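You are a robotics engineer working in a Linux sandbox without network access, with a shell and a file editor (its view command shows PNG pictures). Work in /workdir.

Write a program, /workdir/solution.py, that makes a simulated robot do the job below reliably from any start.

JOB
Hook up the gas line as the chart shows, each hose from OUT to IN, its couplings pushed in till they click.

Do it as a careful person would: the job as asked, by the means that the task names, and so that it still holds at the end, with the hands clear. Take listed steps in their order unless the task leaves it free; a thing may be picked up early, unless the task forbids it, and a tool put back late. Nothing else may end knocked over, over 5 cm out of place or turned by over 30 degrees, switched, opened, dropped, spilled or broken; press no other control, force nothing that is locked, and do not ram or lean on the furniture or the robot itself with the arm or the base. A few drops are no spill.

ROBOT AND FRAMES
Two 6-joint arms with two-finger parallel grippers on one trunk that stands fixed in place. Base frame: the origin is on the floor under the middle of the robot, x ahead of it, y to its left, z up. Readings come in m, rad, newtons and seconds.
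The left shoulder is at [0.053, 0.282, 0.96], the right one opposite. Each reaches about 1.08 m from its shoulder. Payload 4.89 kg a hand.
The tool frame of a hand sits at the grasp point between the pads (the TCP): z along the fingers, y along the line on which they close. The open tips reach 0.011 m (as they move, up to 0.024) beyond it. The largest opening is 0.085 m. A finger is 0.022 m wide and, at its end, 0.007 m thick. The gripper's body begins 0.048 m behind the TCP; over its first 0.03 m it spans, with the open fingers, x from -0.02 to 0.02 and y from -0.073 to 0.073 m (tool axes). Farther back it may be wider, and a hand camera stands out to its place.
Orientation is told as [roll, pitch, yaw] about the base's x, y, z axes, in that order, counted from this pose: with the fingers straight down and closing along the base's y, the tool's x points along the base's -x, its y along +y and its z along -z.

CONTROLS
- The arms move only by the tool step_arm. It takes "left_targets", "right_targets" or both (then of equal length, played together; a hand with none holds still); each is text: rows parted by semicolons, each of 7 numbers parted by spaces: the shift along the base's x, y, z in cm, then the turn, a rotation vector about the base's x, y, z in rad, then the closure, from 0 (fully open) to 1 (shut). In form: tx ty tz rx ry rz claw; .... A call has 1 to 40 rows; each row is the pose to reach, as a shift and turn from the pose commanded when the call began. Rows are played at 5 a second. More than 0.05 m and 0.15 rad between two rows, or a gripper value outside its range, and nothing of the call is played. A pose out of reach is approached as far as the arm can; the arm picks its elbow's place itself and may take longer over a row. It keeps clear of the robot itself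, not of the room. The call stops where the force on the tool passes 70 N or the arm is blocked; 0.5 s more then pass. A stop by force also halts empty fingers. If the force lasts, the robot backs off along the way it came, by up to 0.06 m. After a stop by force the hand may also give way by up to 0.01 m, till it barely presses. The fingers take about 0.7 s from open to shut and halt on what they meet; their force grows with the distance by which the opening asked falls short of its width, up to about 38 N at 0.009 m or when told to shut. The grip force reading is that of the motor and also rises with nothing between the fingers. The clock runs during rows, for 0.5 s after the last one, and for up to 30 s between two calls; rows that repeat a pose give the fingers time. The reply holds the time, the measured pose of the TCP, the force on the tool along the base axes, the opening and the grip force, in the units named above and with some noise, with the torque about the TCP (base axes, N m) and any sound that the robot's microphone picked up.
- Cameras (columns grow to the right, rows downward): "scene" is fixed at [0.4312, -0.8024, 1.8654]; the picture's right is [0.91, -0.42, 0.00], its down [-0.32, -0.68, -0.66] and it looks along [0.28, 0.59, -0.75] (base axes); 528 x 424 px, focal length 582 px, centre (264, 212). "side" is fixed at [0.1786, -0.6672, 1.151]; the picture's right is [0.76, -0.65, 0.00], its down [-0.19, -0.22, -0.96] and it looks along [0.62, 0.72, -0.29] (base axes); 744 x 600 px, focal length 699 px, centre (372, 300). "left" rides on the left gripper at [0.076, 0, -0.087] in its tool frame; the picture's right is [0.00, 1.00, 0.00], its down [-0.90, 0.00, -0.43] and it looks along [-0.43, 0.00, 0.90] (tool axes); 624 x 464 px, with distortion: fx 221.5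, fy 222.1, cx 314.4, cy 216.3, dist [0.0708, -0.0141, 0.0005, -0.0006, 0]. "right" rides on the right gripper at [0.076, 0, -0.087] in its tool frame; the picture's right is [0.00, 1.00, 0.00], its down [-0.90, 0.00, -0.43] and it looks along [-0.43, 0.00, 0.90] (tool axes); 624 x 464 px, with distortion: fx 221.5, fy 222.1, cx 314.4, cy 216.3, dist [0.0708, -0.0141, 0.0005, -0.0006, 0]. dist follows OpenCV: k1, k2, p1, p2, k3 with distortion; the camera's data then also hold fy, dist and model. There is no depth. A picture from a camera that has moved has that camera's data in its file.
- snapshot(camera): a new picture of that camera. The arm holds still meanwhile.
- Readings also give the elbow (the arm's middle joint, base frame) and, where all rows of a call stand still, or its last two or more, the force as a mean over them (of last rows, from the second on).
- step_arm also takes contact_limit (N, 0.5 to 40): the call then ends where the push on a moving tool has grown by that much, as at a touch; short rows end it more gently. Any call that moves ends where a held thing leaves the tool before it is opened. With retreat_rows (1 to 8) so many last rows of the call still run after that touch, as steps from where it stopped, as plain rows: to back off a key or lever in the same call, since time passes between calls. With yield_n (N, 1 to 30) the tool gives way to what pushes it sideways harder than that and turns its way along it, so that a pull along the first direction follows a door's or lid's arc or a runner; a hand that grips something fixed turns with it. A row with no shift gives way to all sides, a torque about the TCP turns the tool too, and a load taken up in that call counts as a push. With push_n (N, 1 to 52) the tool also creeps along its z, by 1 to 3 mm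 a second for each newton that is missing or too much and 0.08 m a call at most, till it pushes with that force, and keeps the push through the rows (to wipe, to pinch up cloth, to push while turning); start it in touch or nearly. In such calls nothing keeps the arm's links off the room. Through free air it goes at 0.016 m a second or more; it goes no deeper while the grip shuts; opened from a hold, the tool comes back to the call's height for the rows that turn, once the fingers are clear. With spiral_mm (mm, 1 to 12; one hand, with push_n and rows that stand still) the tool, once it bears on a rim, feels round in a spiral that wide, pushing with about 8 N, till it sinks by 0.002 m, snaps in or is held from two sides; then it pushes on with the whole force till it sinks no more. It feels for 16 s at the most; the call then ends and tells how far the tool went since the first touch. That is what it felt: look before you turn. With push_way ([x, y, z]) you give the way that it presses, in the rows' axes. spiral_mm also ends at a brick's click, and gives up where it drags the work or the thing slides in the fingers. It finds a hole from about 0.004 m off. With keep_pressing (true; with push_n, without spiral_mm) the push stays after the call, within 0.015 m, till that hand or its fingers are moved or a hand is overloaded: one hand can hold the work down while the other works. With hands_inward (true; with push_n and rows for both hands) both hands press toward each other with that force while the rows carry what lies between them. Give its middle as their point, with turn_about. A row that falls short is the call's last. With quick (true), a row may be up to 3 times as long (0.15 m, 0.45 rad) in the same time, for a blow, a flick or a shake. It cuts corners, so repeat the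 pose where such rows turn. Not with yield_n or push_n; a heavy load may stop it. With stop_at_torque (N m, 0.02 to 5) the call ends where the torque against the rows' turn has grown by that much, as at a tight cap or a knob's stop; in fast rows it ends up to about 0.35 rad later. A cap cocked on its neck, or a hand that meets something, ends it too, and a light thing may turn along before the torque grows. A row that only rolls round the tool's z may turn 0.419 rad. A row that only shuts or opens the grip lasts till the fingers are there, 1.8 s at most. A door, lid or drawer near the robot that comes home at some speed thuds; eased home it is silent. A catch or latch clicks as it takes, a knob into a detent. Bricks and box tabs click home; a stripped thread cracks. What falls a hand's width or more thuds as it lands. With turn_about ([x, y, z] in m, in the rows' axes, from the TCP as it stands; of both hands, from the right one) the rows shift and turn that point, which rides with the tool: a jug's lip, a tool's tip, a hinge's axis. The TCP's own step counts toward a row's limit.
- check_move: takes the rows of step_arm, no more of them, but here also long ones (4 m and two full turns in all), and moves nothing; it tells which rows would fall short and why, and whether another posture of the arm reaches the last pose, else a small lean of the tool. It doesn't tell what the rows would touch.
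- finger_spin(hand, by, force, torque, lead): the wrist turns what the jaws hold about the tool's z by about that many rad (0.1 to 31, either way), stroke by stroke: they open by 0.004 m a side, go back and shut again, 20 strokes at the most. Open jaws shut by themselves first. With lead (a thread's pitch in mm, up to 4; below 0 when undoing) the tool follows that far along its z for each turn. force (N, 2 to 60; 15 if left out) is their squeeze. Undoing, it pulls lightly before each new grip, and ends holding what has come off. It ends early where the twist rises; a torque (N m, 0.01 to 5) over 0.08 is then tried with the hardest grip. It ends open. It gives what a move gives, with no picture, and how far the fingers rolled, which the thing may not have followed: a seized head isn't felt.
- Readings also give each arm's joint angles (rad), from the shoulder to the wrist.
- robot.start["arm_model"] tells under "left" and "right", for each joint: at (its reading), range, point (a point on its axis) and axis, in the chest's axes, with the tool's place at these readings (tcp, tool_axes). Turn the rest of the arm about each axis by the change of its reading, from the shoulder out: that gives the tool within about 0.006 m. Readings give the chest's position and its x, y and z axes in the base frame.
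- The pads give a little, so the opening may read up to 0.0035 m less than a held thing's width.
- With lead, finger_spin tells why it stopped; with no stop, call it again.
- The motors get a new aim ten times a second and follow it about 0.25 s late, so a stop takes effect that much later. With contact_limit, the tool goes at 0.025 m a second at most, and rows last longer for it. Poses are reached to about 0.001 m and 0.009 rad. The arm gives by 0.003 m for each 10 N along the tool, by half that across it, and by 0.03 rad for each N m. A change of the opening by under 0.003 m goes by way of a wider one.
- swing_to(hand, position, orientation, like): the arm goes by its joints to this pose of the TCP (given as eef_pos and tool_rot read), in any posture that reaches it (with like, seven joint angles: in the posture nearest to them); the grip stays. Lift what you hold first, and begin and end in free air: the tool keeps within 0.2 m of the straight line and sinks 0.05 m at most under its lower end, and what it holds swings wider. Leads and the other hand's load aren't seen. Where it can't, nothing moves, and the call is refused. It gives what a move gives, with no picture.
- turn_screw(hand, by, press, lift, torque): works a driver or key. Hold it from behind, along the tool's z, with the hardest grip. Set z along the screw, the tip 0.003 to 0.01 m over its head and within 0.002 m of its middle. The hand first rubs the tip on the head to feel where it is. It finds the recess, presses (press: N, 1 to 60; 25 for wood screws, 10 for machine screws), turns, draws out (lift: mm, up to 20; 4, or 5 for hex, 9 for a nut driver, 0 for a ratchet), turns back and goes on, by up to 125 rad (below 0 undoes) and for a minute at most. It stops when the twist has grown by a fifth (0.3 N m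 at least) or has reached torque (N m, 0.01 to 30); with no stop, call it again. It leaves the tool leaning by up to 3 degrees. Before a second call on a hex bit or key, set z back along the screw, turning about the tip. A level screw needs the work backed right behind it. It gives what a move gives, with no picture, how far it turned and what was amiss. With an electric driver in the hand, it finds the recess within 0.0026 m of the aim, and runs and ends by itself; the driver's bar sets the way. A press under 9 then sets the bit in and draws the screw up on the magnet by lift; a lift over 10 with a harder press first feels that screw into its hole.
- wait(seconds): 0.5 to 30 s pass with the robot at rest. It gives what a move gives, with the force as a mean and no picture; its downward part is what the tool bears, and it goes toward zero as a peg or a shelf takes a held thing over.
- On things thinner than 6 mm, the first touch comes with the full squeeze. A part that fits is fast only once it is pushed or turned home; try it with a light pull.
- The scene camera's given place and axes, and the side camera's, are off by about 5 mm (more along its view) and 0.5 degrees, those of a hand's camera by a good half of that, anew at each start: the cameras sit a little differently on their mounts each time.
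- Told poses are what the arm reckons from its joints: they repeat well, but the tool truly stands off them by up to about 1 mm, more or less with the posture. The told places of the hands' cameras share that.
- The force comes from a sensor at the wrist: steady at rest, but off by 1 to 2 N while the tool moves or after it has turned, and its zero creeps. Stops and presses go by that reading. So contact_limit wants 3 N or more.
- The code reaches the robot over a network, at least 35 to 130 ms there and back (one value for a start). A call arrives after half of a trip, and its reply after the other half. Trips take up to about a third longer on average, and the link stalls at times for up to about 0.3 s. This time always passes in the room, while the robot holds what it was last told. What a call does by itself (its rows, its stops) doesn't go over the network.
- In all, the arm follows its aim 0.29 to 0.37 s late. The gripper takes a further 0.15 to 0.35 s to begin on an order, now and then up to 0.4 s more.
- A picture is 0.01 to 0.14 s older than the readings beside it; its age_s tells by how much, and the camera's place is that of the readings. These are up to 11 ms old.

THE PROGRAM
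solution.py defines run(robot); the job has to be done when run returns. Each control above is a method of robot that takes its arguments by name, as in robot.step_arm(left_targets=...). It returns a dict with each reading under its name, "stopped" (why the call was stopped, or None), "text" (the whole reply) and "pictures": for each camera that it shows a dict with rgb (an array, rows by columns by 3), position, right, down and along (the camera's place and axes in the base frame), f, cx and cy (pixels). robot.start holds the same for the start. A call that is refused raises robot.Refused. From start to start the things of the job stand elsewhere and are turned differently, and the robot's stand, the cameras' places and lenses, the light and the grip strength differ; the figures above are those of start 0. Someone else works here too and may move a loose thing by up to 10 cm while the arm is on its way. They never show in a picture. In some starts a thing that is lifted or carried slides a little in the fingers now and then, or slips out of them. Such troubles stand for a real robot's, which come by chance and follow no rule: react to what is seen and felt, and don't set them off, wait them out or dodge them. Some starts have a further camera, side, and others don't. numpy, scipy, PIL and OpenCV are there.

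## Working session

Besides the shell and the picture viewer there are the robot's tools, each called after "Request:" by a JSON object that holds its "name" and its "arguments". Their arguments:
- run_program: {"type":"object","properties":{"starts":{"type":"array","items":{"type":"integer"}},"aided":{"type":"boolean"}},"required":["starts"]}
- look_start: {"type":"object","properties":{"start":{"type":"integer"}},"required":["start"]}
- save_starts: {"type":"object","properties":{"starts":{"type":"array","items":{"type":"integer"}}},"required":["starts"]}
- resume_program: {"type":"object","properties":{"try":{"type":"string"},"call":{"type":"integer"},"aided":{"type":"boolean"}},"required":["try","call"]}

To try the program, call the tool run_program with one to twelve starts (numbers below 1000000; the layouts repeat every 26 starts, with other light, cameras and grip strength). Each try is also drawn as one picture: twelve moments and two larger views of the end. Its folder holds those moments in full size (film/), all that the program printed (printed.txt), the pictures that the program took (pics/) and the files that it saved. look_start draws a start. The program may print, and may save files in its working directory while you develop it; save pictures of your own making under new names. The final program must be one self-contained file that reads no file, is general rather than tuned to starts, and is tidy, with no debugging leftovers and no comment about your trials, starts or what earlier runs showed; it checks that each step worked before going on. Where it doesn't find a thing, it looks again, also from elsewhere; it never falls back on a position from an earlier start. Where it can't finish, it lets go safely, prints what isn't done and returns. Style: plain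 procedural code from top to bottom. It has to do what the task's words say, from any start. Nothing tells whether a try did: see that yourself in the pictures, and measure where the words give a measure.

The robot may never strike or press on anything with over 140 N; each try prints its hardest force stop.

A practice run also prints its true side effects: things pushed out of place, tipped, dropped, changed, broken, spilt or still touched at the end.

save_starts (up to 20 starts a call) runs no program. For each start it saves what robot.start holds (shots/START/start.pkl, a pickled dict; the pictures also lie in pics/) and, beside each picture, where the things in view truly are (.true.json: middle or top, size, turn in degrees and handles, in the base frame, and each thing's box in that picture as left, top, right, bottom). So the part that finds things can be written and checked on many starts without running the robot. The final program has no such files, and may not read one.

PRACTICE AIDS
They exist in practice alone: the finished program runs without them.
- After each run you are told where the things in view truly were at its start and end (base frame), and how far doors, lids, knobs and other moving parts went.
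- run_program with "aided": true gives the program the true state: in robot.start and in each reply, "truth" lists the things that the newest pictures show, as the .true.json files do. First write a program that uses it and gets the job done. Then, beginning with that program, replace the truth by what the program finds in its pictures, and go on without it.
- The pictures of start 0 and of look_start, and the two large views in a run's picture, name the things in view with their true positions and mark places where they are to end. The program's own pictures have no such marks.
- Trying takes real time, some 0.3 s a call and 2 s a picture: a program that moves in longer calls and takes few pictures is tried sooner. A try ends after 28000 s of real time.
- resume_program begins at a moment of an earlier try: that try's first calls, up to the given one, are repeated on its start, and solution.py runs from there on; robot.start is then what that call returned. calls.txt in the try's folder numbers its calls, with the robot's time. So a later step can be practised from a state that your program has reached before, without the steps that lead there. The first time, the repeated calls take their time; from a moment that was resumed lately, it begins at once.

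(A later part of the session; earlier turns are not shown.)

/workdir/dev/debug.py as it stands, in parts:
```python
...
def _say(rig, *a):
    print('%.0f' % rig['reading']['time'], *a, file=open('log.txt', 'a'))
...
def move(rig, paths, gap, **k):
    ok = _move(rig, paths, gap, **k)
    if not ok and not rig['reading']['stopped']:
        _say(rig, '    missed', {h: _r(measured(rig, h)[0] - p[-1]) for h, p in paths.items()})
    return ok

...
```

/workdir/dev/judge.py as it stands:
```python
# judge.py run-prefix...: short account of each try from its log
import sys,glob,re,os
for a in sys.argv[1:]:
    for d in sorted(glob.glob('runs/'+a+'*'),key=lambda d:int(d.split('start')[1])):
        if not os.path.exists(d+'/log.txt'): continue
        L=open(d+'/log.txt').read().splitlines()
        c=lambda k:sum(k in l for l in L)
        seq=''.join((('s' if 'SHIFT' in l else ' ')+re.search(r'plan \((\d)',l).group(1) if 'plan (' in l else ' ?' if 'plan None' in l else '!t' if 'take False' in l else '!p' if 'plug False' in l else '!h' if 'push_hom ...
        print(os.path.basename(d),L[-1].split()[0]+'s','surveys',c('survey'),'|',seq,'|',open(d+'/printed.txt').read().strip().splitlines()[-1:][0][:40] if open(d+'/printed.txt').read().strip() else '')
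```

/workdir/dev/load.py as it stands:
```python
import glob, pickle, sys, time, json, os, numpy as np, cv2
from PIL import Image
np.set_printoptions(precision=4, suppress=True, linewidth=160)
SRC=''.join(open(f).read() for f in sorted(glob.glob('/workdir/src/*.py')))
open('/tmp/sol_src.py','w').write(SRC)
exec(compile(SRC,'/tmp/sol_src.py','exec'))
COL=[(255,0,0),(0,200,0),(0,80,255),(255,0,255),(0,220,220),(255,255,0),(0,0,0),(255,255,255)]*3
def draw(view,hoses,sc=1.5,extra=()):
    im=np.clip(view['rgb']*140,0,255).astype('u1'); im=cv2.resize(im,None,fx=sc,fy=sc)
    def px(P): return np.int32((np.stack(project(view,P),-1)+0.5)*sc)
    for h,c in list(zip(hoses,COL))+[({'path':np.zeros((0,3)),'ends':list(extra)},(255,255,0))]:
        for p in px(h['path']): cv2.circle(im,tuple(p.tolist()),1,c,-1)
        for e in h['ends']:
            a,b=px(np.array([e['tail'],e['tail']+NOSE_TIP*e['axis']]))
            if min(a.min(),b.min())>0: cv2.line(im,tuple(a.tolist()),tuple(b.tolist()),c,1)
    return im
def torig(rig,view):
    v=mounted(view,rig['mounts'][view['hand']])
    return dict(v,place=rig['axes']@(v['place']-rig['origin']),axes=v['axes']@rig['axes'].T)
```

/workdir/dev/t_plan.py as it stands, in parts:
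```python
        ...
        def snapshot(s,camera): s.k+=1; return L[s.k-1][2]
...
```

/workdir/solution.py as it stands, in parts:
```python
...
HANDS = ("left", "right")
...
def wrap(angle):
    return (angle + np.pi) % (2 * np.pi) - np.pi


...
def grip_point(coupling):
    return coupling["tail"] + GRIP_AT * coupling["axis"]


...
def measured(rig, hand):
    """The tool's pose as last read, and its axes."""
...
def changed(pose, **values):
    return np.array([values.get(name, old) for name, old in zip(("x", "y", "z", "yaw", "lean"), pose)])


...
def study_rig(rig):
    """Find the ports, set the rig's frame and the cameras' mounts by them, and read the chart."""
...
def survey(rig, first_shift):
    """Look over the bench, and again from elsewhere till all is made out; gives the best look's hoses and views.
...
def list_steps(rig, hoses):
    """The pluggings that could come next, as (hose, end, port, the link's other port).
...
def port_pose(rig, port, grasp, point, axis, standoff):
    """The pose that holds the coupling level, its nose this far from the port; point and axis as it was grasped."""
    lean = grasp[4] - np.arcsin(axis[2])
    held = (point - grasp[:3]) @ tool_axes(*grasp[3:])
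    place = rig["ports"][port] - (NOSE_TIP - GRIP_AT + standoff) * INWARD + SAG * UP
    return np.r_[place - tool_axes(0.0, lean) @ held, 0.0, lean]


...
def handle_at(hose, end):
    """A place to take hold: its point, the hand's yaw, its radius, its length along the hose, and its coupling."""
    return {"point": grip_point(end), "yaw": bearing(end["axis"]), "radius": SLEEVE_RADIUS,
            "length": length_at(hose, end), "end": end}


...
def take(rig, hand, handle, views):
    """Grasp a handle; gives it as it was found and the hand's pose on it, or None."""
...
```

```bash
cd /workdir; python3 dev/judge.py 011; grep -v "close (\|push_home True\|missed\|push_n" runs/011_start1/log.txt | cut -c1-210 | head -70; python3 dev/show.py 011_start1
```

```text
011_start0 343s surveys 10 |  6 2 5 7 4 1 3 0 | The gas line is hooked up as the chart s
011_start1 813s surveys 42 |  4 3 0 2 7 s6 s5 6 s1 s1*POP s5 s1 1 s5*POP s2 ? ? ? ? | Not done: the hose from port 8 (OUT) to 
011_start2 387s surveys 12 |  6 4 1 2 3 0 s5 5 7 | The gas line is hooked up as the chart s
011_start3 362s surveys 10 |  4 1 3 0 2 5 7 s6 6 | The gas line is hooked up as the chart s
011_start5 774s surveys 35 |  6 2 4 3 0 s5 2!h!h!p 5 7 s1 ? ? s2 2!t 2 1 | The gas line is hooked up as the chart s
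011_start14 475s surveys 17 |  6 1 4 2 s5 5 7 s3 3 0 | The gas line is hooked up as the chart s
011_start16 391s surveys 11 |  4 1 2 3 0 5 7 s6 s6 6 | The gas line is hooked up as the chart s
011_start25 378s surveys 12 |  2 6 5 7 4 3 0 s1 1 | The gas line is hooked up as the chart s
18 d1 survey [] <(-51,-314,11|0.1|1.0) (-37,-407,8|0.1|1.0) c8 m23> <(-123,412,8|0.4|1.0) (-88,323,8|0.4|1.0) c8 m47> <(-129,-58,8|-1.5|1.0) (-33,-53,9|-1.5|1.0) c9 m36> <(-148,-156,9|1.3|1.0) (-60,-190,9|1.2|1
18   plan (4, 'right', [-0.129, -0.058, 0.008], -1.54, 0.008, 'plug') [(5, 5.6), (7, 9.3), (2, 4.7), (6, 0.0), (4, 0.0), (1, 0.0), (0, 4.0), (3, 1.7)]
57 d3 survey [4] <4 (-38,-52,8|-1.0|1.0) c13 m42> <(-37,-407,9|0.1|1.0) (-51,-314,11|0.1|1.0) c8 m23> <(-88,323,8|0.4|1.0) (-122,413,8|0.4|1.0) c8 m47> <(-60,-189,9|1.2|0.9) (-148,-156,9|1.3|1.0) c8 m47>
57   plan (3, 'left', [-0.088, 0.323, 0.008], 0.38, 0.008, 'plug') [(1, -0.5), (7, 9.3), (5, 5.2), (6, 0.1), (2, 0.2), (3, 0.0), (0, 4.0)]
96 d5 survey [3, 4] <3 (-156,273,8|1.2|1.0) c13 m38> <4 (-38,-52,8|-1.0|0.9) c13 m38> <(-51,-314,10|0.1|1.0) (-37,-407,8|0.1|1.0) c9 m22> <(-60,-189,9|1.2|0.9) (-148,-156,9|1.3|1.0) c8 m47>
96   plan (0, 'left', [-0.156, 0.273, 0.008], 1.22, 0.008, 'plug') [(0, -0.5), (1, -0.5), (5, 5.2), (7, 9.3), (6, 0.1), (2, 0.2)]
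135 d7 survey [0, 3, 4] <4 (-39,-52,9|-1.0|1.0) c12 m43> <(-52,-314,10|0.1|1.0) (-37,-407,9|0.1|1.0) c8 m21> <(-148,-156,9|1.3|1.0) (-60,-189,9|1.2|0.9) c8 m47>
135     unreach right [-0.15, -0.16, 0.03, 1.31, 0.3] [-0.01, 0.11, 0.23, 0.0, 0.34] : row 12 (row 12: joint 3 at its end (1 is at the shoulder); short by 0.021 m and 0.0 rad; no clear posture re
135   plan (2, 'left', [-0.148, -0.156, 0.009], 1.31, 0.008, 'plug') [(1, -0.5), (5, 5.2), (7, 9.3), (2, 0.2), (6, 0.1)]
176 d9 survey [0, 2, 3, 4] <2 (-25,-140,8|-0.6|0.9) c11 m41> <4 (-39,-52,9|-1.1|0.9) c13 m41> <(-107,-106,9|-0.9|0.7) (-151,-248,11|-0.9|1.0) c8 m47> <0 (-48,-37,3|-1.1|0.0) c7 m0> <3 (-41,-132,3|-0.6|0.0) c7 m
186 d10 survey [0, 2, 3, 4] <2 (-26,-140,8|-0.6|0.9) c13 m42> <4 (-39,-52,8|-1.0|0.9) c11 m44> <(-107,-106,9|-0.9|0.7) (-151,-248,8|-0.9|1.0) c9 m46>
186   plan (7, 'right', [-0.151, -0.248, 0.008], -0.86, 0.008, 'plug') [(6, 1.9), (1, -0.5), (5, 1.4), (7, 1.6)]
224 d12 survey [0, 2, 3, 4, 7] <2 (-15,-141,8|-0.9|0.8) c16 m39> <4 (-39,-52,9|-1.0|0.9) c12 m18> <7 (-83,-94,12|-0.7|0.7) c14 m16>
224   plan (6, 'right', [-0.159, -0.043, 0.003], -1.14, 0.003, 'SHIFT [-0.109, 0.007, 0.024, -1.139, 0.0]') [(6, -0.5), (1, -0.5), (5, 0.4)]
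244    set_down False [-0.108, 0.007, 0.031, -1.13, 0.001] [-0.4, -0.3, 6.0] 0.0043
257 d14 survey [0, 2, 3, 4, 7] <2 (-28,-95,14|-0.6|0.8) c15 m22> <4 (-38,-52,8|-1.0|0.9) c7 m22> <7 (-71,-78,8|0.5|0.5) c21 m34> <0 (-46,-38,7|-1.0|0.0) c7 m0> <3 (-18,-101,2|-0.6|0.0) c9 m0>
266 d15 survey [0, 2, 3, 4, 7] <0 3 c43 m12> <4 (-39,-52,8|-1.1|0.9) c7 m21> <7 (-71,-78,8|0.6|0.6) c18 m37> <2 (-18,-109,-4|-0.7|0.0) c9 m0>
276 d16 survey [0, 2, 3, 4, 7] <4 (-38,-53,10|-1.0|0.8) c9 m6> <7 (-71,-79,8|0.5|0.5) c20 m22> <(-28,-95,12|-0.6|0.8) (-16,21,8|0.3|0.8) c8 m6>
276   plan (5, 'right', [-0.089, -0.089, 0.003], 0.61, 0.003, 'SHIFT [-0.139, -0.114, 0.024, 0.063, 0.0]') [(1, -0.5), (5, 2.5), (6, -0.5)]
310 d18 survey [0, 2, 3, 4, 7] <2 (-88,-161,12|-1.1|0.9) c13 m23> <4 (-38,-52,8|-1.1|0.9) c12 m22> <7 (-116,-103,8|0.6|0.6) c17 m13> <0 (-47,-36,3|-1.1|0.0) c6 m0> <3 (-85,-166,6|-1.1|0.0) c8 m0>
321 d19 survey [0, 2, 3, 4, 7] <0 3 c41 m14> <2 (-89,-161,12|-1.1|0.9) c14 m27> <4 (-38,-52,8|-1.0|0.9) c10 m25> <7 (-117,-104,8|0.6|0.6) c13 m16>
321   plan (6, 'right', [-0.089, -0.161, 0.012], -1.13, 0.008, 'plug') [(6, 1.5), (1, -0.5), (5, 0.3)]
361 d21 survey [0, 2, 3, 4, 6, 7] <4 (-38,-52,8|-1.0|1.0) c12 m23> <7 (-116,-104,8|0.6|0.6) c16 m13>
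361   plan (1, 'left', [-0.161, 0.069, 0.003], 0.53, 0.003, 'SHIFT [-0.186, -0.006, 0.024, 0.532, 0.0]') [(1, -0.5), (5, 0.3)]
391 d23 survey [0, 2, 3, 4, 6, 7] <4 (-28,-72,9|-0.8|0.9) c13 m1> <7 (-113,-102,9|0.6|0.5) c20 m17>
401 d24 survey [0, 2, 3, 4, 6, 7] <4 (-29,-71,8|-0.8|0.9) c11 m44> <7 (-117,-104,8|0.6|0.6) c14 m41>
401   plan (1, 'left', [-0.103, 0.002, 0.003], -0.73, 0.003, 'SHIFT [-0.203, -0.123, 0.024, -0.734, 0.0]') [(1, -0.5), (5, 1.5)]
420      [] [-0.203, -0.123, 0.085, -0.738, -0.005] [1.2, 1.0, -0.5] 0.0056 ['heard: pop']
428      [] [-0.203, -0.124, 0.23, -0.735, -0.002] [-0.1, 0.0, -1.4] 0.0195 ['heard: thud']
435 d26 survey [0, 3, 4, 6, 7] <7 (-112,-97,8|0.6|0.7) c12 m25> <4 (-139,-271,19|-0.1|0.0) c10 m0> <6 (-67,-237,45|0.3|0.0) c12 m0> <(-93,-195,37|-1.0|0.7) (-191,-273,16|-0.8|0.0) c24 m0> <(-107,-83,15|-1.5|0.3
445 d27 survey [0, 3, 4, 6, 7] <(-93,-195,37|-1.0|0.7) 4 c29 m26> <7 (-113,-97,8|0.6|0.7) c11 m33> <6 (-77,-238,57|0.3|0.0) c14 m0> <(-106,-82,19|-1.5|0.3) (5,-256,3|-1.6|0.0) c43 m0>
455 d28 survey [0, 3, 4, 6, 7] <7 (-112,-97,8|0.6|0.7) c9 m24> <(-15,21,8|0.2|0.8) (-13,245,13|0.1|0.0) c18 m0> <4 (-134,-270,3|-0.0|0.0) c10 m0> <6 (-56,-238,3|0.1|0.0) c11 m0> <(-92,-194,8|-0.6|0.5) (14,-237,
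455   plan (5, 'right', [-0.18, -0.146, 0.003], 0.7, 0.003, 'SHIFT [-0.155, -0.346, 0.024, 0.695, 0.0]') [(1, 0.3), (5, 6.8), (2, 6.4)]
489 d30 survey [0, 3, 4, 6, 7] <4 (-118,-118,12|-1.1|1.0) c15 m40> <7 (-161,-127,8|1.0|1.0) c12 m3> <6 (-153,-117,3|1.0|0.0) c11 m0> <(-283,-288,8|1.2|0.3) (-325,-239,27|2.7|0.0) c105 m0>
499 d31 survey [0, 3, 4, 6, 7] <4 (-119,-118,11|-1.1|0.9) c14 m32> <7 (-161,-128,8|1.0|1.0) c12 m1> <6 (-156,-113,9|1.1|0.0) c9 m0>
510 d32 survey [0, 3, 4, 6, 7] <4 (-118,-118,10|-1.1|0.8) c14 m14> <7 (-161,-127,8|1.0|1.0) c8 m0> <(-16,20,8|0.2|0.9) (-11,247,13|0.1|0.0) c18 m0> <6 (-155,-121,13|1.0|0.0) c7 m0>
510   plan (1, 'right', [-0.138, -0.078, 0.003], -1.17, 0.003, 'SHIFT [-0.138, -0.153, 0.024, -0.042, 0.0]') [(1, 2.2), (5, 3.5), (2, 4.9)]
542 d34 survey [0, 3, 4, 6, 7] <4 (-124,-140,12|-1.3|1.0) c14 m20> <7 (-161,-127,9|1.0|1.0) c12 m3> <6 (-155,-107,9|1.1|0.0) c10 m0> <(-284,-289,8|1.2|0.3) (-382,-199,39|1.3|0.0) c107 m0>
552 d35 survey [0, 3, 4, 6, 7] <4 (-125,-140,11|-1.3|0.9) c15 m13> <6 (-161,-128,9|1.0|0.9) c12 m0> <7 (-150,-111,8|1.0|0.0) c7 m0>
562 d36 survey [0, 3, 4, 6, 7] <4 (-124,-140,10|-1.3|0.9) c15 m14> <6 (-161,-127,8|1.1|1.0) c8 m3> <7 (-154,-106,20|-2.2|0.3) c46 m3>
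562   plan (1, 'left', [-0.124, -0.14, 0.01], -1.26, 0.008, 'plug') [(1, -0.5), (2, 3.5), (5, 3.3)]
604 d38 survey [0, 1, 3, 4, 6, 7] <7 (-161,-127,8|1.0|1.0) c13 m2> <(-22,-17,31|-0.2|0.9) (-49,246,46|0.3|0.0) c8 m0> <6 (-157,-115,9|1.1|0.0) c11 m0>
614 d39 survey [0, 1, 3, 4, 6, 7] <6 (-161,-128,8|1.0|0.9) c11 m3> <7 (-148,-110,3|1.0|0.0) c7 m0>
624 d40 survey [0, 1, 3, 4, 6, 7] <7 (-161,-127,8|1.1|1.0) c8 m3> <6 (-157,-120,13|1.0|0.0) c7 m0> <(-16,21,8|0.2|0.7) (-49,244,3|0.4|0.0) c16 m0>
624     unreach left [-0.18, -0.31, 0.02, 0.06, 0.0] [-0.18, -0.31, 0.23, 0.06, 0.0] : row 3, 4, 5 (row 3: joint 3 at its end (1 is at the shoulder); short by 0.073 m and 0.105 rad; no clear post
624   plan (5, 'right', [-0.177, -0.31, 0.003], 0.06, 0.003, 'SHIFT [-0.152, -0.235, 0.024, 0.059, 0.0]') [(5, 1.5), (2, 2.7)]
642      [] [-0.151, -0.234, 0.084, 0.06, -0.0] [0.6, -0.5, -0.5] 0.0047 ['heard: pop']
657 d42 survey [0, 1, 3, 4, 6] <6 (-127,-69,9|0.9|1.0) c25 m14> <(-20,-192,9|-0.3|0.4) (-87,-55,9|-0.0|0.0) c13 m0> <(-165,78,8|-1.0|0.3) (-38,130,3|-2.5|0.0) c39 m0>
666 d43 survey [0, 1, 3, 4, 6] <6 (-128,-70,8|0.9|1.0) c26 m10> <(-14,-189,10|-0.3|0.4) (-118,-25,12|1.4|0.0) c10 m0> <(-286,-270,8|-1.1|0.4) (-364,111,8|1.7|0.0) c65 m0>
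676 d44 survey [0, 1, 3, 4, 6] <6 (-128,-69,8|0.9|0.9) c26 m29> <(-25,26,29|-0.5|0.4) (6,244,9|0.1|0.0) c9 m0> <(-124,-222,8|0.2|0.3) (-195,-411,78|-1.0|0.0) c38 m0>
676   plan (2, 'right', [-0.148, -0.095, 0.003], 1.02, 0.003, 'SHIFT [-0.198, -0.095, 0.024, 1.017, 0.0]') [(2, 0.9), (5, 0.8), (7, 2.0)]
709 d46 survey [0, 1, 3, 4, 6] <(-180,-65,8|1.1|1.0) (-18,-159,8|0.4|1.0) c8 m8> <(-22,-18,29|-0.2|0.9) (-54,244,40|0.3|0.0) c8 m0> <6 (-168,-39,3|1.1|0.0) c8 m0>
719 d47 survey [0, 1, 3, 4, 6] <(-18,-159,9|0.4|0.9) (-179,-66,8|1.1|1.0) c9 m9> <6 (-158,-43,3|1.0|0.0) c9 m0> <(-287,-271,8|-1.1|0.4) (-389,-292,3|-1.9|0.0) c65 m0>
728 d48 survey [0, 1, 3, 4, 6] <(-179,-65,9|1.1|0.9) (-18,-161,8|0.3|1.0) c9 m4> <6 (-173,-40,9|1.2|0.0) c6 m0> <(-16,21,8|0.2|0.7) (-42,245,3|0.3|0.0) c17 m0>
728   plan None [(2, 3.5), (7, 1.3), (5, 3.0)]
738 d49 survey [0, 1, 3, 4, 6] <(-180,-65,8|1.1|0.9) (-18,-160,8|0.4|0.9) c9 m7> <6 (-174,-34,3|1.3|0.0) c9 m0> <(-286,-271,8|-1.1|0.4) (-349,111,13|1.5|0.0) c66 m0>
748 d50 survey [0, 1, 3, 4, 6] <(-18,-161,8|0.3|1.0) (-180,-65,8|1.1|0.9) c9 m3> <6 (-169,-45,9|1.1|0.0) c6 m0> <(-15,21,8|0.2|0.7) (-8,249,3|0.2|0.0) c17 m0>
757 d51 survey [0, 1, 3, 4, 6] <(-180,-66,9|1.1|0.9) (-19,-160,9|0.4|0.9) c10 m7> <6 (-169,-43,3|1.1|0.0) c11 m0> <(-166,78,8|-1.1|0.3) (42,105,3|-1.5|0.0) c40 m0>
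757   plan None [(2, 5.6), (5, 3.0), (7, 0.0)]
767 d52 survey [0, 1, 3, 4, 6] <(-180,-65,8|1.1|0.9) (-18,-161,8|0.3|1.0) c8 m4> <6 (-169,-45,9|1.1|0.0) c6 m0> <(-141,129,25|0.4|0.3) (-177,88,34|2.3|0.0) c31 m0>
776 d53 survey [0, 1, 3, 4, 6] <(-180,-66,8|1.1|0.9) (-19,-160,8|0.4|0.9) c11 m7> <6 (-167,-45,3|1.1|0.0) c11 m0>
785 d54 survey [0, 1, 3, 4, 6] <(-179,-65,8|1.1|1.0) (-18,-160,8|0.4|1.0) c9 m8> <6 (-170,-37,3|1.2|0.0) c8 m0> <(-165,80,8|-1.0|0.3) (32,111,3|-1.5|0.0) c35 m0>
785   plan None [(2, 5.8), (5, 3.0), (7, 0.0)]
794 d55 survey [0, 1, 3, 4, 6] <(-180,-65,9|1.1|0.9) (-18,-160,8|0.4|0.9) c10 m8> <6 (-166,-45,3|1.1|0.0) c11 m0> <(-165,77,8|-1.0|0.3) (-31,129,3|-2.4|0.0) c38 m0>
804 d56 survey [0, 1, 3, 4, 6] <(-179,-65,8|1.1|1.0) (-18,-160,8|0.4|0.9) c9 m8> <6 (-165,-38,3|1.1|0.0) c8 m0> <(-165,80,8|-1.1|0.3) (-40,134,3|-2.6|0.0) c40 m0>
813 d57 survey [0, 1, 3, 4, 6] <(-180,-65,8|1.1|0.9) (-18,-159,9|0.4|0.9) c9 m8> <6 (-169,-39,3|1.1|0.0) c8 m0> <(-287,-272,8|-1.1|0.4) (-411,-112,3|-2.3|0.0) c88 m0>
813   plan None [(2, 3.6), (5, 3.0), (7, 0.0)]
```

```bash
cd /workdir && python3 dev/show.py 011_start1:1,3,7,10,12,14,19,21,24
```

```text
(no output)
```

View /workdir/v/a.png

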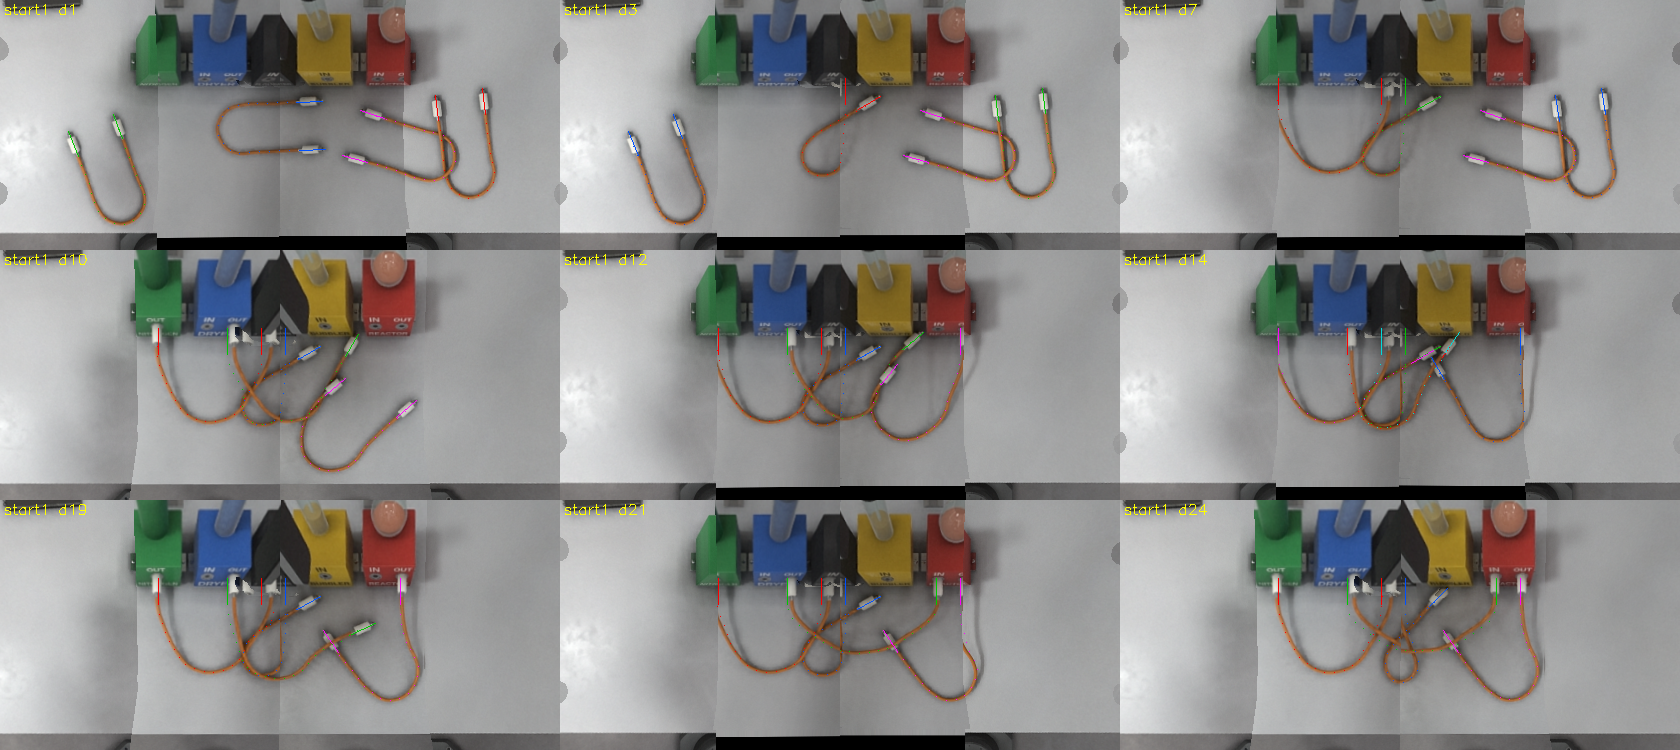

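```bash
cd /workdir && cat > dev/exp1.py <<'E'

def _truth(rig):
    r = rig["robot"].snapshot(camera="scene")
    out = []
    for t in r["truth"]:
        if t["name"] == "hose coupling":
            p = rig["axes"] @ (np.array(t["centre"]) - rig["origin"])
            out.append((p, wrap(np.radians(t["yaw"] + 90)), t["tilt"]))
    return out
def run(robot):
    rig = {"robot": robot, "reading": robot.start, "heard": [], "latched": set(), "setbacks": [],
           "origin": np.zeros(3), "axes": np.eye(3), "mounts": {hand: np.zeros(6) for hand in HANDS}}
    study_rig(rig)
    hoses, views = survey(rig, 0)
    hose, end, port, partner = [s for s in list_steps(rig, hoses) if s[2] == 4][0]
    hand = "left"
    handle, grasp = take(rig, hand, handle_at(hose, end), views)
    ready = port_pose(rig, port, grasp, handle["point"], handle["end"]["axis"], 0.010)
    rest = [p for p, _, _ in _truth(rig) if all(np.linalg.norm(p[:2] - grip_point(e)[:2]) > 0.02 for e in hose["ends"])]
    def show(tag):
        here = measured(rig, hand)[0]
        T = [(p, y, t) for p, y, t in _truth(rig) if np.linalg.norm(p - here[:3]) > 0.035 and min(np.linalg.norm(p - q) for q in rest) > 0.004]
        _say(rig, tag, [(int(p[0] * 1000), int((p[1] - ready[1]) * 1000), int(p[2] * 1000), round(float(y), 1), t) for p, y, t in T], rig["reading"][hand + "_width"])
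    move(rig, {hand: [changed(grasp, z=0.10)]}, 0.0, step=0.025)
    for H, x, d in [(0.20, -0.28, 0.0), (0.27, -0.28, 0.0), (0.34, -0.28, 0.0), (0.34, -0.22, 0.0), (0.27, -0.22, 0.06), (0.27, -0.28, 0.06), (0.34, -0.22, 0.10), (0.40, -0.22, 0.10), (0.20, -0.28, 0.06), (0.27, -0.28, 0.0)]:
        top = changed(ready, x=x, y=ready[1] + d, z=H)
        here = measured(rig, hand)[0]
        move(rig, {hand: [changed(here, x=min(here[0], -0.1), z=0.12), changed(here, x=min(here[0], -0.15), z=H), top]}, 0.0, step=0.025)
        show('top  %s' % ((H, x, d),))
        move(rig, {hand: [changed(ready, x=-0.12, z=0.10), changed(ready, z=0.10), ready]}, 0.0, step=0.02)
        show('   port')
E
cat src/*.py dev/debug.py dev/exp1.py > solution.py
```

```text
(no output)
```

Request:
{"name": "run_program", "arguments": {"starts": [1,2], "aided": true}}

```text
start 1: the program ran to its end; ended at 131 s after 66 calls; force stops 0; side effects: gas hose1 b is still touched; picture: runs/012_start1/film.png
truly, at the start (base frame, m): amber hose middle [0.662, 0.365, 0.729]; hose coupling middle [0.753, 0.451, 0.733], turned -69.0 degrees; hose coupling middle [0.787, 0.361, 0.733], turned -69.0 degrees; amber hose middle [0.784, 0.089, 0.729]; hose coupling middle [0.837, -0.024, 0.733], turned -177.0 degrees; hose coupling middle [0.741, -0.028, 0.733], turned -177.0 degrees; amber hose middle [0.717, -0.34, 0.73]; hose coupling middle [0.824, -0.278, 0.734], turned -82.0 degrees; hose coupling middle [0.838, -0.371, 0.733], turned -83.0 degrees; amber hose middle [0.733, -0.241, 0.731]; hose coupling middle [0.723, -0.114, 0.733], turned -16.0 degrees; hose coupling middle [0.811, -0.148, 0.733], turned -19.0 degrees
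truly, at the end (base frame, m): amber hose middle [0.662, 0.365, 0.729]; hose coupling middle [0.753, 0.451, 0.733], turned -69.0 degrees; hose coupling middle [0.787, 0.361, 0.733], turned -69.0 degrees; amber hose middle [0.643, 0.022, 0.726]; hose coupling middle [0.56, 0.041, 0.579], turned 2.0 degrees; hose coupling middle [0.833, 0.025, 0.767], turned -90.0 degrees; amber hose middle [0.717, -0.34, 0.73]; hose coupling middle [0.824, -0.278, 0.734], turned -82.0 degrees; hose coupling middle [0.838, -0.371, 0.733], turned -83.0 degrees; amber hose middle [0.733, -0.241, 0.731]; hose coupling middle [0.723, -0.114, 0.733], turned -16.0 degrees; hose coupling middle [0.811, -0.148, 0.733], turned -19.0 degrees

start 2: the program ran to its end; ended at 129 s after 66 calls; force stops 0; side effects: gas hose1 b is still touched; picture: runs/012_start2/film.png
truly, at the start (base frame, m): amber hose middle [0.832, 0.448, 0.729]; hose coupling middle [0.956, 0.433, 0.733], turned -120.0 degrees; hose coupling middle [0.909, 0.349, 0.733], turned -120.0 degrees; amber hose middle [0.809, 0.137, 0.729]; hose coupling middle [0.81, 0.012, 0.733], turned 158.0 degrees; hose coupling middle [0.721, 0.048, 0.733], turned 158.0 degrees; amber hose middle [0.87, -0.359, 0.729]; hose coupling middle [0.986, -0.312, 0.733], turned -90.0 degrees; hose coupling middle [0.985, -0.408, 0.733], turned -90.0 degrees; amber hose middle [0.71, -0.159, 0.729]; hose coupling middle [0.639, -0.055, 0.733], turned 12.0 degrees; hose coupling middle [0.733, -0.036, 0.733], turned 12.0 degrees
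truly, at the end (base frame, m): amber hose middle [0.832, 0.448, 0.729]; hose coupling middle [0.956, 0.433, 0.733], turned -120.0 degrees; hose coupling middle [0.909, 0.349, 0.733], turned -120.0 degrees; amber hose middle [0.644, -0.027, 0.728]; hose coupling middle [0.56, -0.003, 0.582], turned 3.0 degrees; hose coupling middle [0.834, -0.024, 0.768], turned -90.0 degrees; amber hose middle [0.87, -0.359, 0.729]; hose coupling middle [0.986, -0.312, 0.733], turned -90.0 degrees; hose coupling middle [0.985, -0.408, 0.733], turned -90.0 degrees; amber hose middle [0.71, -0.159, 0.729]; hose coupling middle [0.639, -0.055, 0.733], turned 12.0 degrees; hose coupling middle [0.733, -0.036, 0.733], turned 12.0 degrees
```

```bash
cd /workdir; for d in runs/012_*; do grep -v "survey\|close" $d/log.txt | cut -c1-170; done
```

```text
41 top  (0.2, -0.28, 0.0) [(-202, 23, 8, -0.1, 90)] 0.0155
45    port [(-77, 66, 8, 0.1, 90)] 0.0155
50 top  (0.27, -0.28, 0.0) [(-228, 53, 11, 1.7, 71)] 0.0155
54    port [(-144, 117, 8, 0.8, 90)] 0.0155
59 top  (0.34, -0.28, 0.0) [(-281, 26, 19, 2.1, 48)] 0.0155
65    port [(-135, 112, 8, 0.7, 90)] 0.0155
69 top  (0.34, -0.22, 0.0) [(-218, 62, 19, 1.9, 48)] 0.0155
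74    port [(-158, 123, 8, 0.9, 90)] 0.0155
78 top  (0.27, -0.22, 0.06) [(-171, 137, 11, 1.9, 72)] 0.0155
83    port [(-161, 138, 8, 0.9, 90)] 0.0155
87 top  (0.27, -0.28, 0.06) [(-229, 132, 11, 1.8, 72)] 0.0155
92    port [(-215, 139, 8, 1.2, 90)] 0.0155
97 top  (0.34, -0.22, 0.1) [(-234, 140, 20, 2.0, 46)] 0.0155
102    port [(-217, 146, 8, 1.3, 90)] 0.0155
107 top  (0.4, -0.22, 0.1) [(-296, 119, 26, 2.3, 10)] 0.0155
113    port [(-315, 37, -143, 1.6, 5)] 0.0155
117 top  (0.2, -0.28, 0.06) [(-340, 70, -186, 2.6, 7)] 0.0155
121    port [(-316, 29, -145, 1.6, 3)] 0.0155
126 top  (0.27, -0.28, 0.0) [(-351, 14, -116, 2.7, 6)] 0.0155
131    port [(-309, 17, -145, 1.6, 3)] 0.0155
40 top  (0.2, -0.28, 0.0) [(-207, 61, 7, 0.1, 90)] 0.0157
45    port [(-154, 120, 7, 0.9, 90)] 0.0157
49 top  (0.27, -0.28, 0.0) [(-242, 90, 10, 2.0, 72)] 0.0157
54    port [(-224, 122, 7, 1.3, 90)] 0.0157
59 top  (0.34, -0.28, 0.0) [(-289, 80, 18, 2.0, 49)] 0.0157
64    port [(-259, 136, 7, 1.5, 90)] 0.0157
68 top  (0.34, -0.22, 0.0) [(-270, 111, 18, 2.4, 48)] 0.0157
73    port [(-262, 111, 7, 1.6, 90)] 0.0157
77 top  (0.27, -0.22, 0.06) [(-279, 133, 11, 1.6, 69)] 0.0157
82    port [(-260, 145, 7, 1.5, 90)] 0.0157
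86 top  (0.27, -0.28, 0.06) [(-280, 156, 10, 2.1, 71)] 0.0157
91    port [(-266, 155, 7, 1.6, 90)] 0.0157
96 top  (0.34, -0.22, 0.1) [(-265, 128, 20, 1.9, 40)] 0.0157
101    port [(-235, 150, 7, 1.4, 90)] 0.0157
106 top  (0.4, -0.22, 0.1) [(-297, 119, 25, 2.3, 10)] 0.0157
112    port [(-321, 30, -143, 1.5, 5)] 0.0157
116 top  (0.2, -0.28, 0.06) [(-341, 67, -187, 2.6, 7)] 0.0157
120    port [(-324, 26, -144, 1.6, 7)] 0.0157
124 top  (0.27, -0.28, 0.0) [(-368, 15, -116, 2.7, 5)] 0.0157
129    port [(-311, 20, -143, 1.6, 4)] 0.0157
```

```bash
cd /workdir && grep -v "push_home True\|missed\|survey" runs/011_start5/log.txt | cut -c1-200 | sed -n 14,60p; grep -h "close" runs/011_*/log.txt | grep -c None; grep -h "missed\|unreach" runs/011_*/log.txt | cut -c1-150 | head -20
```

```text
233   d15 close ([-0.5, 0.3, 0.6], 8.9, (0.06, 0.74))
252      ['push_n', 'push_way', 'spiral_mm'] [-0.023, 0.245, 0.064, -0.0, 0.182] [-2.0, 0.6, 0.0] 0.0157 ['the left tool went since the first touch: [0.0073, 0.0, 0.0014]', 'heard: snap', 'stopped in 
286     unreach left [-0.02, -0.33, 0.02, 0.1, 0.0] [-0.03, -0.04, 0.23, 0.52, -0.03] : row 2, 3, 4, 5 (row 2: joint 3 at its end (1 is at the shoulder); short by 0.037 m and 0.052 rad; no clear p
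286   plan (5, 'right', [-0.017, -0.33, 0.003], 0.1, 0.003, 'SHIFT [-0.142, -0.33, 0.024, 0.098, 0.0]') [(1, 5.2), (2, 4.9), (7, 7.0), (5, 0.8)]
294   d19 close ([-0.0, 0.3, 0.0], 3.0, None)
317   plan (2, 'left', [-0.024, 0.104, 0.043], 0.1, 0.008, 'plug') [(1, -0.5), (2, -0.5), (7, 6.1), (5, 0.0)]
325   d21 close ([-0.2, 0.4, -0.6], 42.6, (0.02, 0.9))
355      ['push_n', 'push_way', 'spiral_mm'] [-0.03, 0.103, 0.066, -0.0, 0.255] [-7.2, 3.7, -0.6] 0.0157 ['the left tool went since the first touch: [0.0004, -0.0007, 0.0064]']
356    push_home False [-0.031, 0.102, 0.067, -0.002, 0.267] [-0.4, 0.2, -0.4] 0.0157
377      ['push_n', 'push_way', 'spiral_mm'] [-0.03, 0.102, 0.066, 0.002, 0.253] [-8.4, 3.2, -0.2] 0.0157 ['the left tool went since the first touch: [0.0003, -0.0017, 0.0066]']
378    push_home False [-0.031, 0.101, 0.067, -0.001, 0.269] [-0.1, 0.4, -0.6] 0.0157
384    plug False [-0.08, 0.103, 0.059, 0.096, 0.295] [0.2, 0.4, 0.1] 0.0157
395   plan (5, 'right', [-0.064, -0.322, 0.008], 0.1, 0.008, 'plug') [(1, -0.5), (2, 0.2), (5, 0.0), (7, 6.1)]
402   d23 close ([-0.0, 0.3, 0.8], 8.8, (-0.01, 1.02))
420      ['push_n', 'push_way', 'spiral_mm'] [-0.023, -0.1, 0.063, -0.003, 0.208] [-1.8, -0.5, -0.2] 0.0157 ['the right tool went since the first touch: [0.0142, 0.0006, 0.0019]', 'heard: snap', 'stop
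434   plan (7, 'right', [-0.1, -0.307, 0.008], -0.8, 0.008, 'plug') [(1, -0.5), (7, -0.5), (2, 0.2)]
440   d25 close ([-0.2, -0.2, 0.0], 8.0, (0.0, 1.0))
458      ['push_n', 'push_way', 'spiral_mm'] [-0.023, -0.239, 0.062, -0.001, 0.246] [-3.2, -0.7, 2.3] 0.0157 ['the right tool went since the first touch: [0.0092, -0.0002, 0.0014]', 'heard: snap', 'st
482   plan (1, 'left', [-0.117, 0.035, 0.003], -1.16, 0.003, 'SHIFT [-0.242, -0.04, 0.024, -1.163, 0.0]') [(1, -0.5), (2, 0.2)]
491   d28 close ([-0.4, -0.2, 0.0], 3.0, None)
537   plan None [(2, 2.7), (1, 1.7)]
566   plan None [(2, 2.6), (1, 1.1)]
596   plan (2, 'right', [-0.133, -0.024, 0.003], 0.74, 0.003, 'SHIFT [-0.233, -0.124, 0.024, 0.74, 0.0]') [(2, 0.7), (1, 1.9)]
604   d38 close ([-0.2, 0.2, 0.0], 3.0, None)
649   plan (2, 'left', [-0.197, -0.045, 0.011], 0.73, 0.008, 'plug') [(2, 1.6), (1, 2.0)]
656   d42 close ([-0.6, 1.7, -0.2], 10.8, (-0.12, 0.84))
660      ['contact_limit'] [-0.201, -0.047, 0.031, 0.724, 0.307] [-0.3, 0.0, 1.9] 0.0283 [" as was asked; the commanded pose now lies on the row's line, as far along as the tool got"]
661    set_down False [-0.202, -0.047, 0.032, 0.723, 0.307] [0.0, -0.3, 0.4] 0.0283
661    take False [-0.202, -0.047, 0.032, 0.723, 0.307] [0.0, -0.3, 0.4] 0.0283
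690   plan (2, 'left', [-0.196, -0.045, 0.011], 0.75, 0.008, 'plug') [(2, 2.3), (1, 2.0)]
697   d46 close ([-0.5, 1.1, 0.5], 11.9, (-0.17, 0.82))
701      ['contact_limit'] [-0.2, -0.049, 0.031, 0.731, 0.304] [-0.1, 0.1, 1.7] 0.028 [" as was asked; the commanded pose now lies on the row's line, as far along as the tool got"]
702    set_down False [-0.2, -0.049, 0.033, 0.73, 0.304] [-0.3, -0.4, 0.1] 0.028
716      ['push_n', 'push_way', 'spiral_mm'] [-0.027, 0.105, 0.063, 0.009, 0.408] [-1.8, -0.3, -0.6] 0.0168 ['the left tool went since the first touch: [0.0099, -0.0003, 0.0004]', 'heard: snap', 'stop
729   plan (1, 'left', [-0.189, -0.061, 0.01], -2.46, 0.008, 'plug') [(1, -0.5)]
741   d48 close ([-0.2, -0.6, -0.1], 10.1, (-0.1, 0.98))
760      ['push_n', 'push_way', 'spiral_mm'] [-0.025, 0.153, 0.06, 0.001, 0.365] [-1.7, 0.5, 0.8] 0.0161 ['the left tool went since the first touch: [0.0092, -0.0001, 0.0011]', 'heard: snap', 'stopped
18
135     unreach right [-0.15, -0.16, 0.03, 1.31, 0.3] [-0.01, 0.11, 0.23, 0.0, 0.34] : row 12 (row 12: joint 3 at its end (1 is at the shoulder); shor
243     missed {'right': [0.001, 0.0, 0.004, 0.009, 0.003]}
624     unreach left [-0.18, -0.31, 0.02, 0.06, 0.0] [-0.18, -0.31, 0.23, 0.06, 0.0] : row 3, 4, 5 (row 3: joint 3 at its end (1 is at the shoulder); 
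214     unreach right [0.12, -0.34, 0.02, -0.43, 0.0] [0.12, -0.34, 0.23, -0.43, 0.0] : row 2, 3, 4 (row 2: joint 3 at its end (1 is at the shoulder);
214     unreach left [0.12, -0.34, 0.02, -0.43, 0.0] [0.03, -0.06, 0.24, 0.24, -0.04] : row 2, 3, 4, 5 (row 2: joint 3 at its end (1 is at the shoulde
214     unreach left [-0.03, -0.33, 0.02, 1.22, 0.0] [-0.03, -0.33, 0.23, 1.22, 0.0] : row 3, 4, 5 (row 3: joint 3 at its end (1 is at the shoulder); 
358     unreach right [-0.04, 0.3, 0.02, -0.59, 0.0] [-0.04, 0.3, 0.23, -0.59, 0.0] : row 3, 4, 5 (row 3: joint 3 at its end (1 is at the shoulder); s
97     unreach right [-0.13, -0.11, 0.03, 1.56, 0.3] [-0.01, 0.11, 0.23, 0.0, 0.32] : row 13 (row 13: joint 3 at its end (1 is at the shoulder); short
268     unreach left [-0.04, -0.3, 0.02, 0.35, 0.0] [-0.05, -0.05, 0.24, 0.76, -0.04] : row 2, 3, 4, 5 (row 2: joint 3 at its end (1 is at the shoulde
298     unreach right [-0.08, 0.13, 0.02, 0.4, 0.0] [-0.08, 0.13, 0.23, 0.4, 0.0] : row 2, 3, 4 (row 2: joint 3 at its end (1 is at the shoulder); sho
286     unreach left [-0.02, -0.33, 0.02, 0.1, 0.0] [-0.03, -0.04, 0.23, 0.52, -0.03] : row 2, 3, 4, 5 (row 2: joint 3 at its end (1 is at the shoulde
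```

```bash
cd /workdir && cut -c1-260 runs/011_start5/log.txt | grep -v "push_home True" | sed -n 18,34p; grep "close" runs/011_*/log.txt | grep "close None"; python3 dev/show.py 011_start5:14,16,17,18,20,22
```

```text
180   plan (3, 'left', [-0.069, 0.265, 0.008], 1.01, 0.008, 'plug') [(1, 0.2), (5, 0.0), (7, 6.1), (0, 0.6), (3, 0.0)]
186   d12 close ([-0.8, 0.2, -0.0], 8.4, (0.03, 0.91))
205      ['push_n', 'push_way', 'spiral_mm'] [-0.024, 0.038, 0.064, 0.001, 0.206] [-2.6, -0.4, -0.2] 0.0157 ['the left tool went since the first touch: [0.0074, -0.0001, 0.0016]', 'heard: snap', 'stopped in row 2 (left hand): sank']
218 d13 survey [2, 3, 4, 6] <3 (-228,159,8|1.4|0.9) c12 m39> <4 (-64,66,12|0.8|0.5) c25 m30> <(73,-415,9|0.1|1.0) (81,-315,3|0.2|0.0) c10 m0> <(-136,-21,8|-2.4|0.3) (8,-98,15|-1.4|0.0) c48 m0>
228 d14 survey [2, 3, 4, 6] <3 (-229,159,8|1.4|0.8) c12 m43> <4 (-64,66,11|0.8|0.4) c25 m30> <(61,-320,8|0.1|1.0) (73,-415,8|0.1|1.0) c7 m48>
228   plan (0, 'left', [-0.229, 0.159, 0.008], 1.39, 0.008, 'plug') [(0, 1.5), (1, -0.5), (5, 0.0), (7, 6.1)]
233   d15 close ([-0.5, 0.3, 0.6], 8.9, (0.06, 0.74))
252      ['push_n', 'push_way', 'spiral_mm'] [-0.023, 0.245, 0.064, -0.0, 0.182] [-2.0, 0.6, 0.0] 0.0157 ['the left tool went since the first touch: [0.0073, 0.0, 0.0014]', 'heard: snap', 'stopped in row 2 (left hand): sank']
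265 d16 survey [0, 2, 3, 4, 6] <4 (-64,11,10|-0.5|0.5) c23 m22> <(73,-414,9|0.2|1.0) (79,-306,3|0.4|0.0) c11 m0> <(-179,75,10|-1.7|0.3) (27,113,3|-1.7|0.0) c41 m0>
275 d17 survey [0, 2, 3, 4, 6] <(-72,25,39|-0.5|0.5) 4 c30 m19> <(61,-320,8|0.1|1.0) (73,-415,8|0.1|1.0) c7 m48>
286 d18 survey [0, 3, 4, 6] <4 (-14,22,8|0.2|0.7) c11 m23> <(73,-415,8|0.1|1.0) (60,-320,8|0.1|1.0) c7 m48> <6 (-179,149,3|1.6|0.0) c11 m0> <(-134,30,17|-3.1|0.4) (3,-174,50|-1.5|0.0) c39 m0>
286     unreach left [-0.02, -0.33, 0.02, 0.1, 0.0] [-0.03, -0.04, 0.23, 0.52, -0.03] : row 2, 3, 4, 5 (row 2: joint 3 at its end (1 is at the shoulder); short by 0.037 m and 0.052 rad; no clear p
286   plan (5, 'right', [-0.017, -0.33, 0.003], 0.1, 0.003, 'SHIFT [-0.142, -0.33, 0.024, 0.098, 0.0]') [(1, 5.2), (2, 4.9), (7, 7.0), (5, 0.8)]
294   d19 close ([-0.0, 0.3, 0.0], 3.0, None)
317 d20 survey [0, 3, 4, 6] <4 (-63,10,10|-0.5|0.5) c23 m20> <6 (-24,104,43|0.1|0.7) c20 m20> <(-20,-393,9|0.2|1.0) (-64,-322,8|0.1|1.0) c8 m47>
317   plan (2, 'left', [-0.024, 0.104, 0.043], 0.1, 0.008, 'plug') [(1, -0.5), (2, -0.5), (7, 6.1), (5, 0.0)]
325   d21 close ([-0.2, 0.4, -0.6], 42.6, (0.02, 0.9))
```

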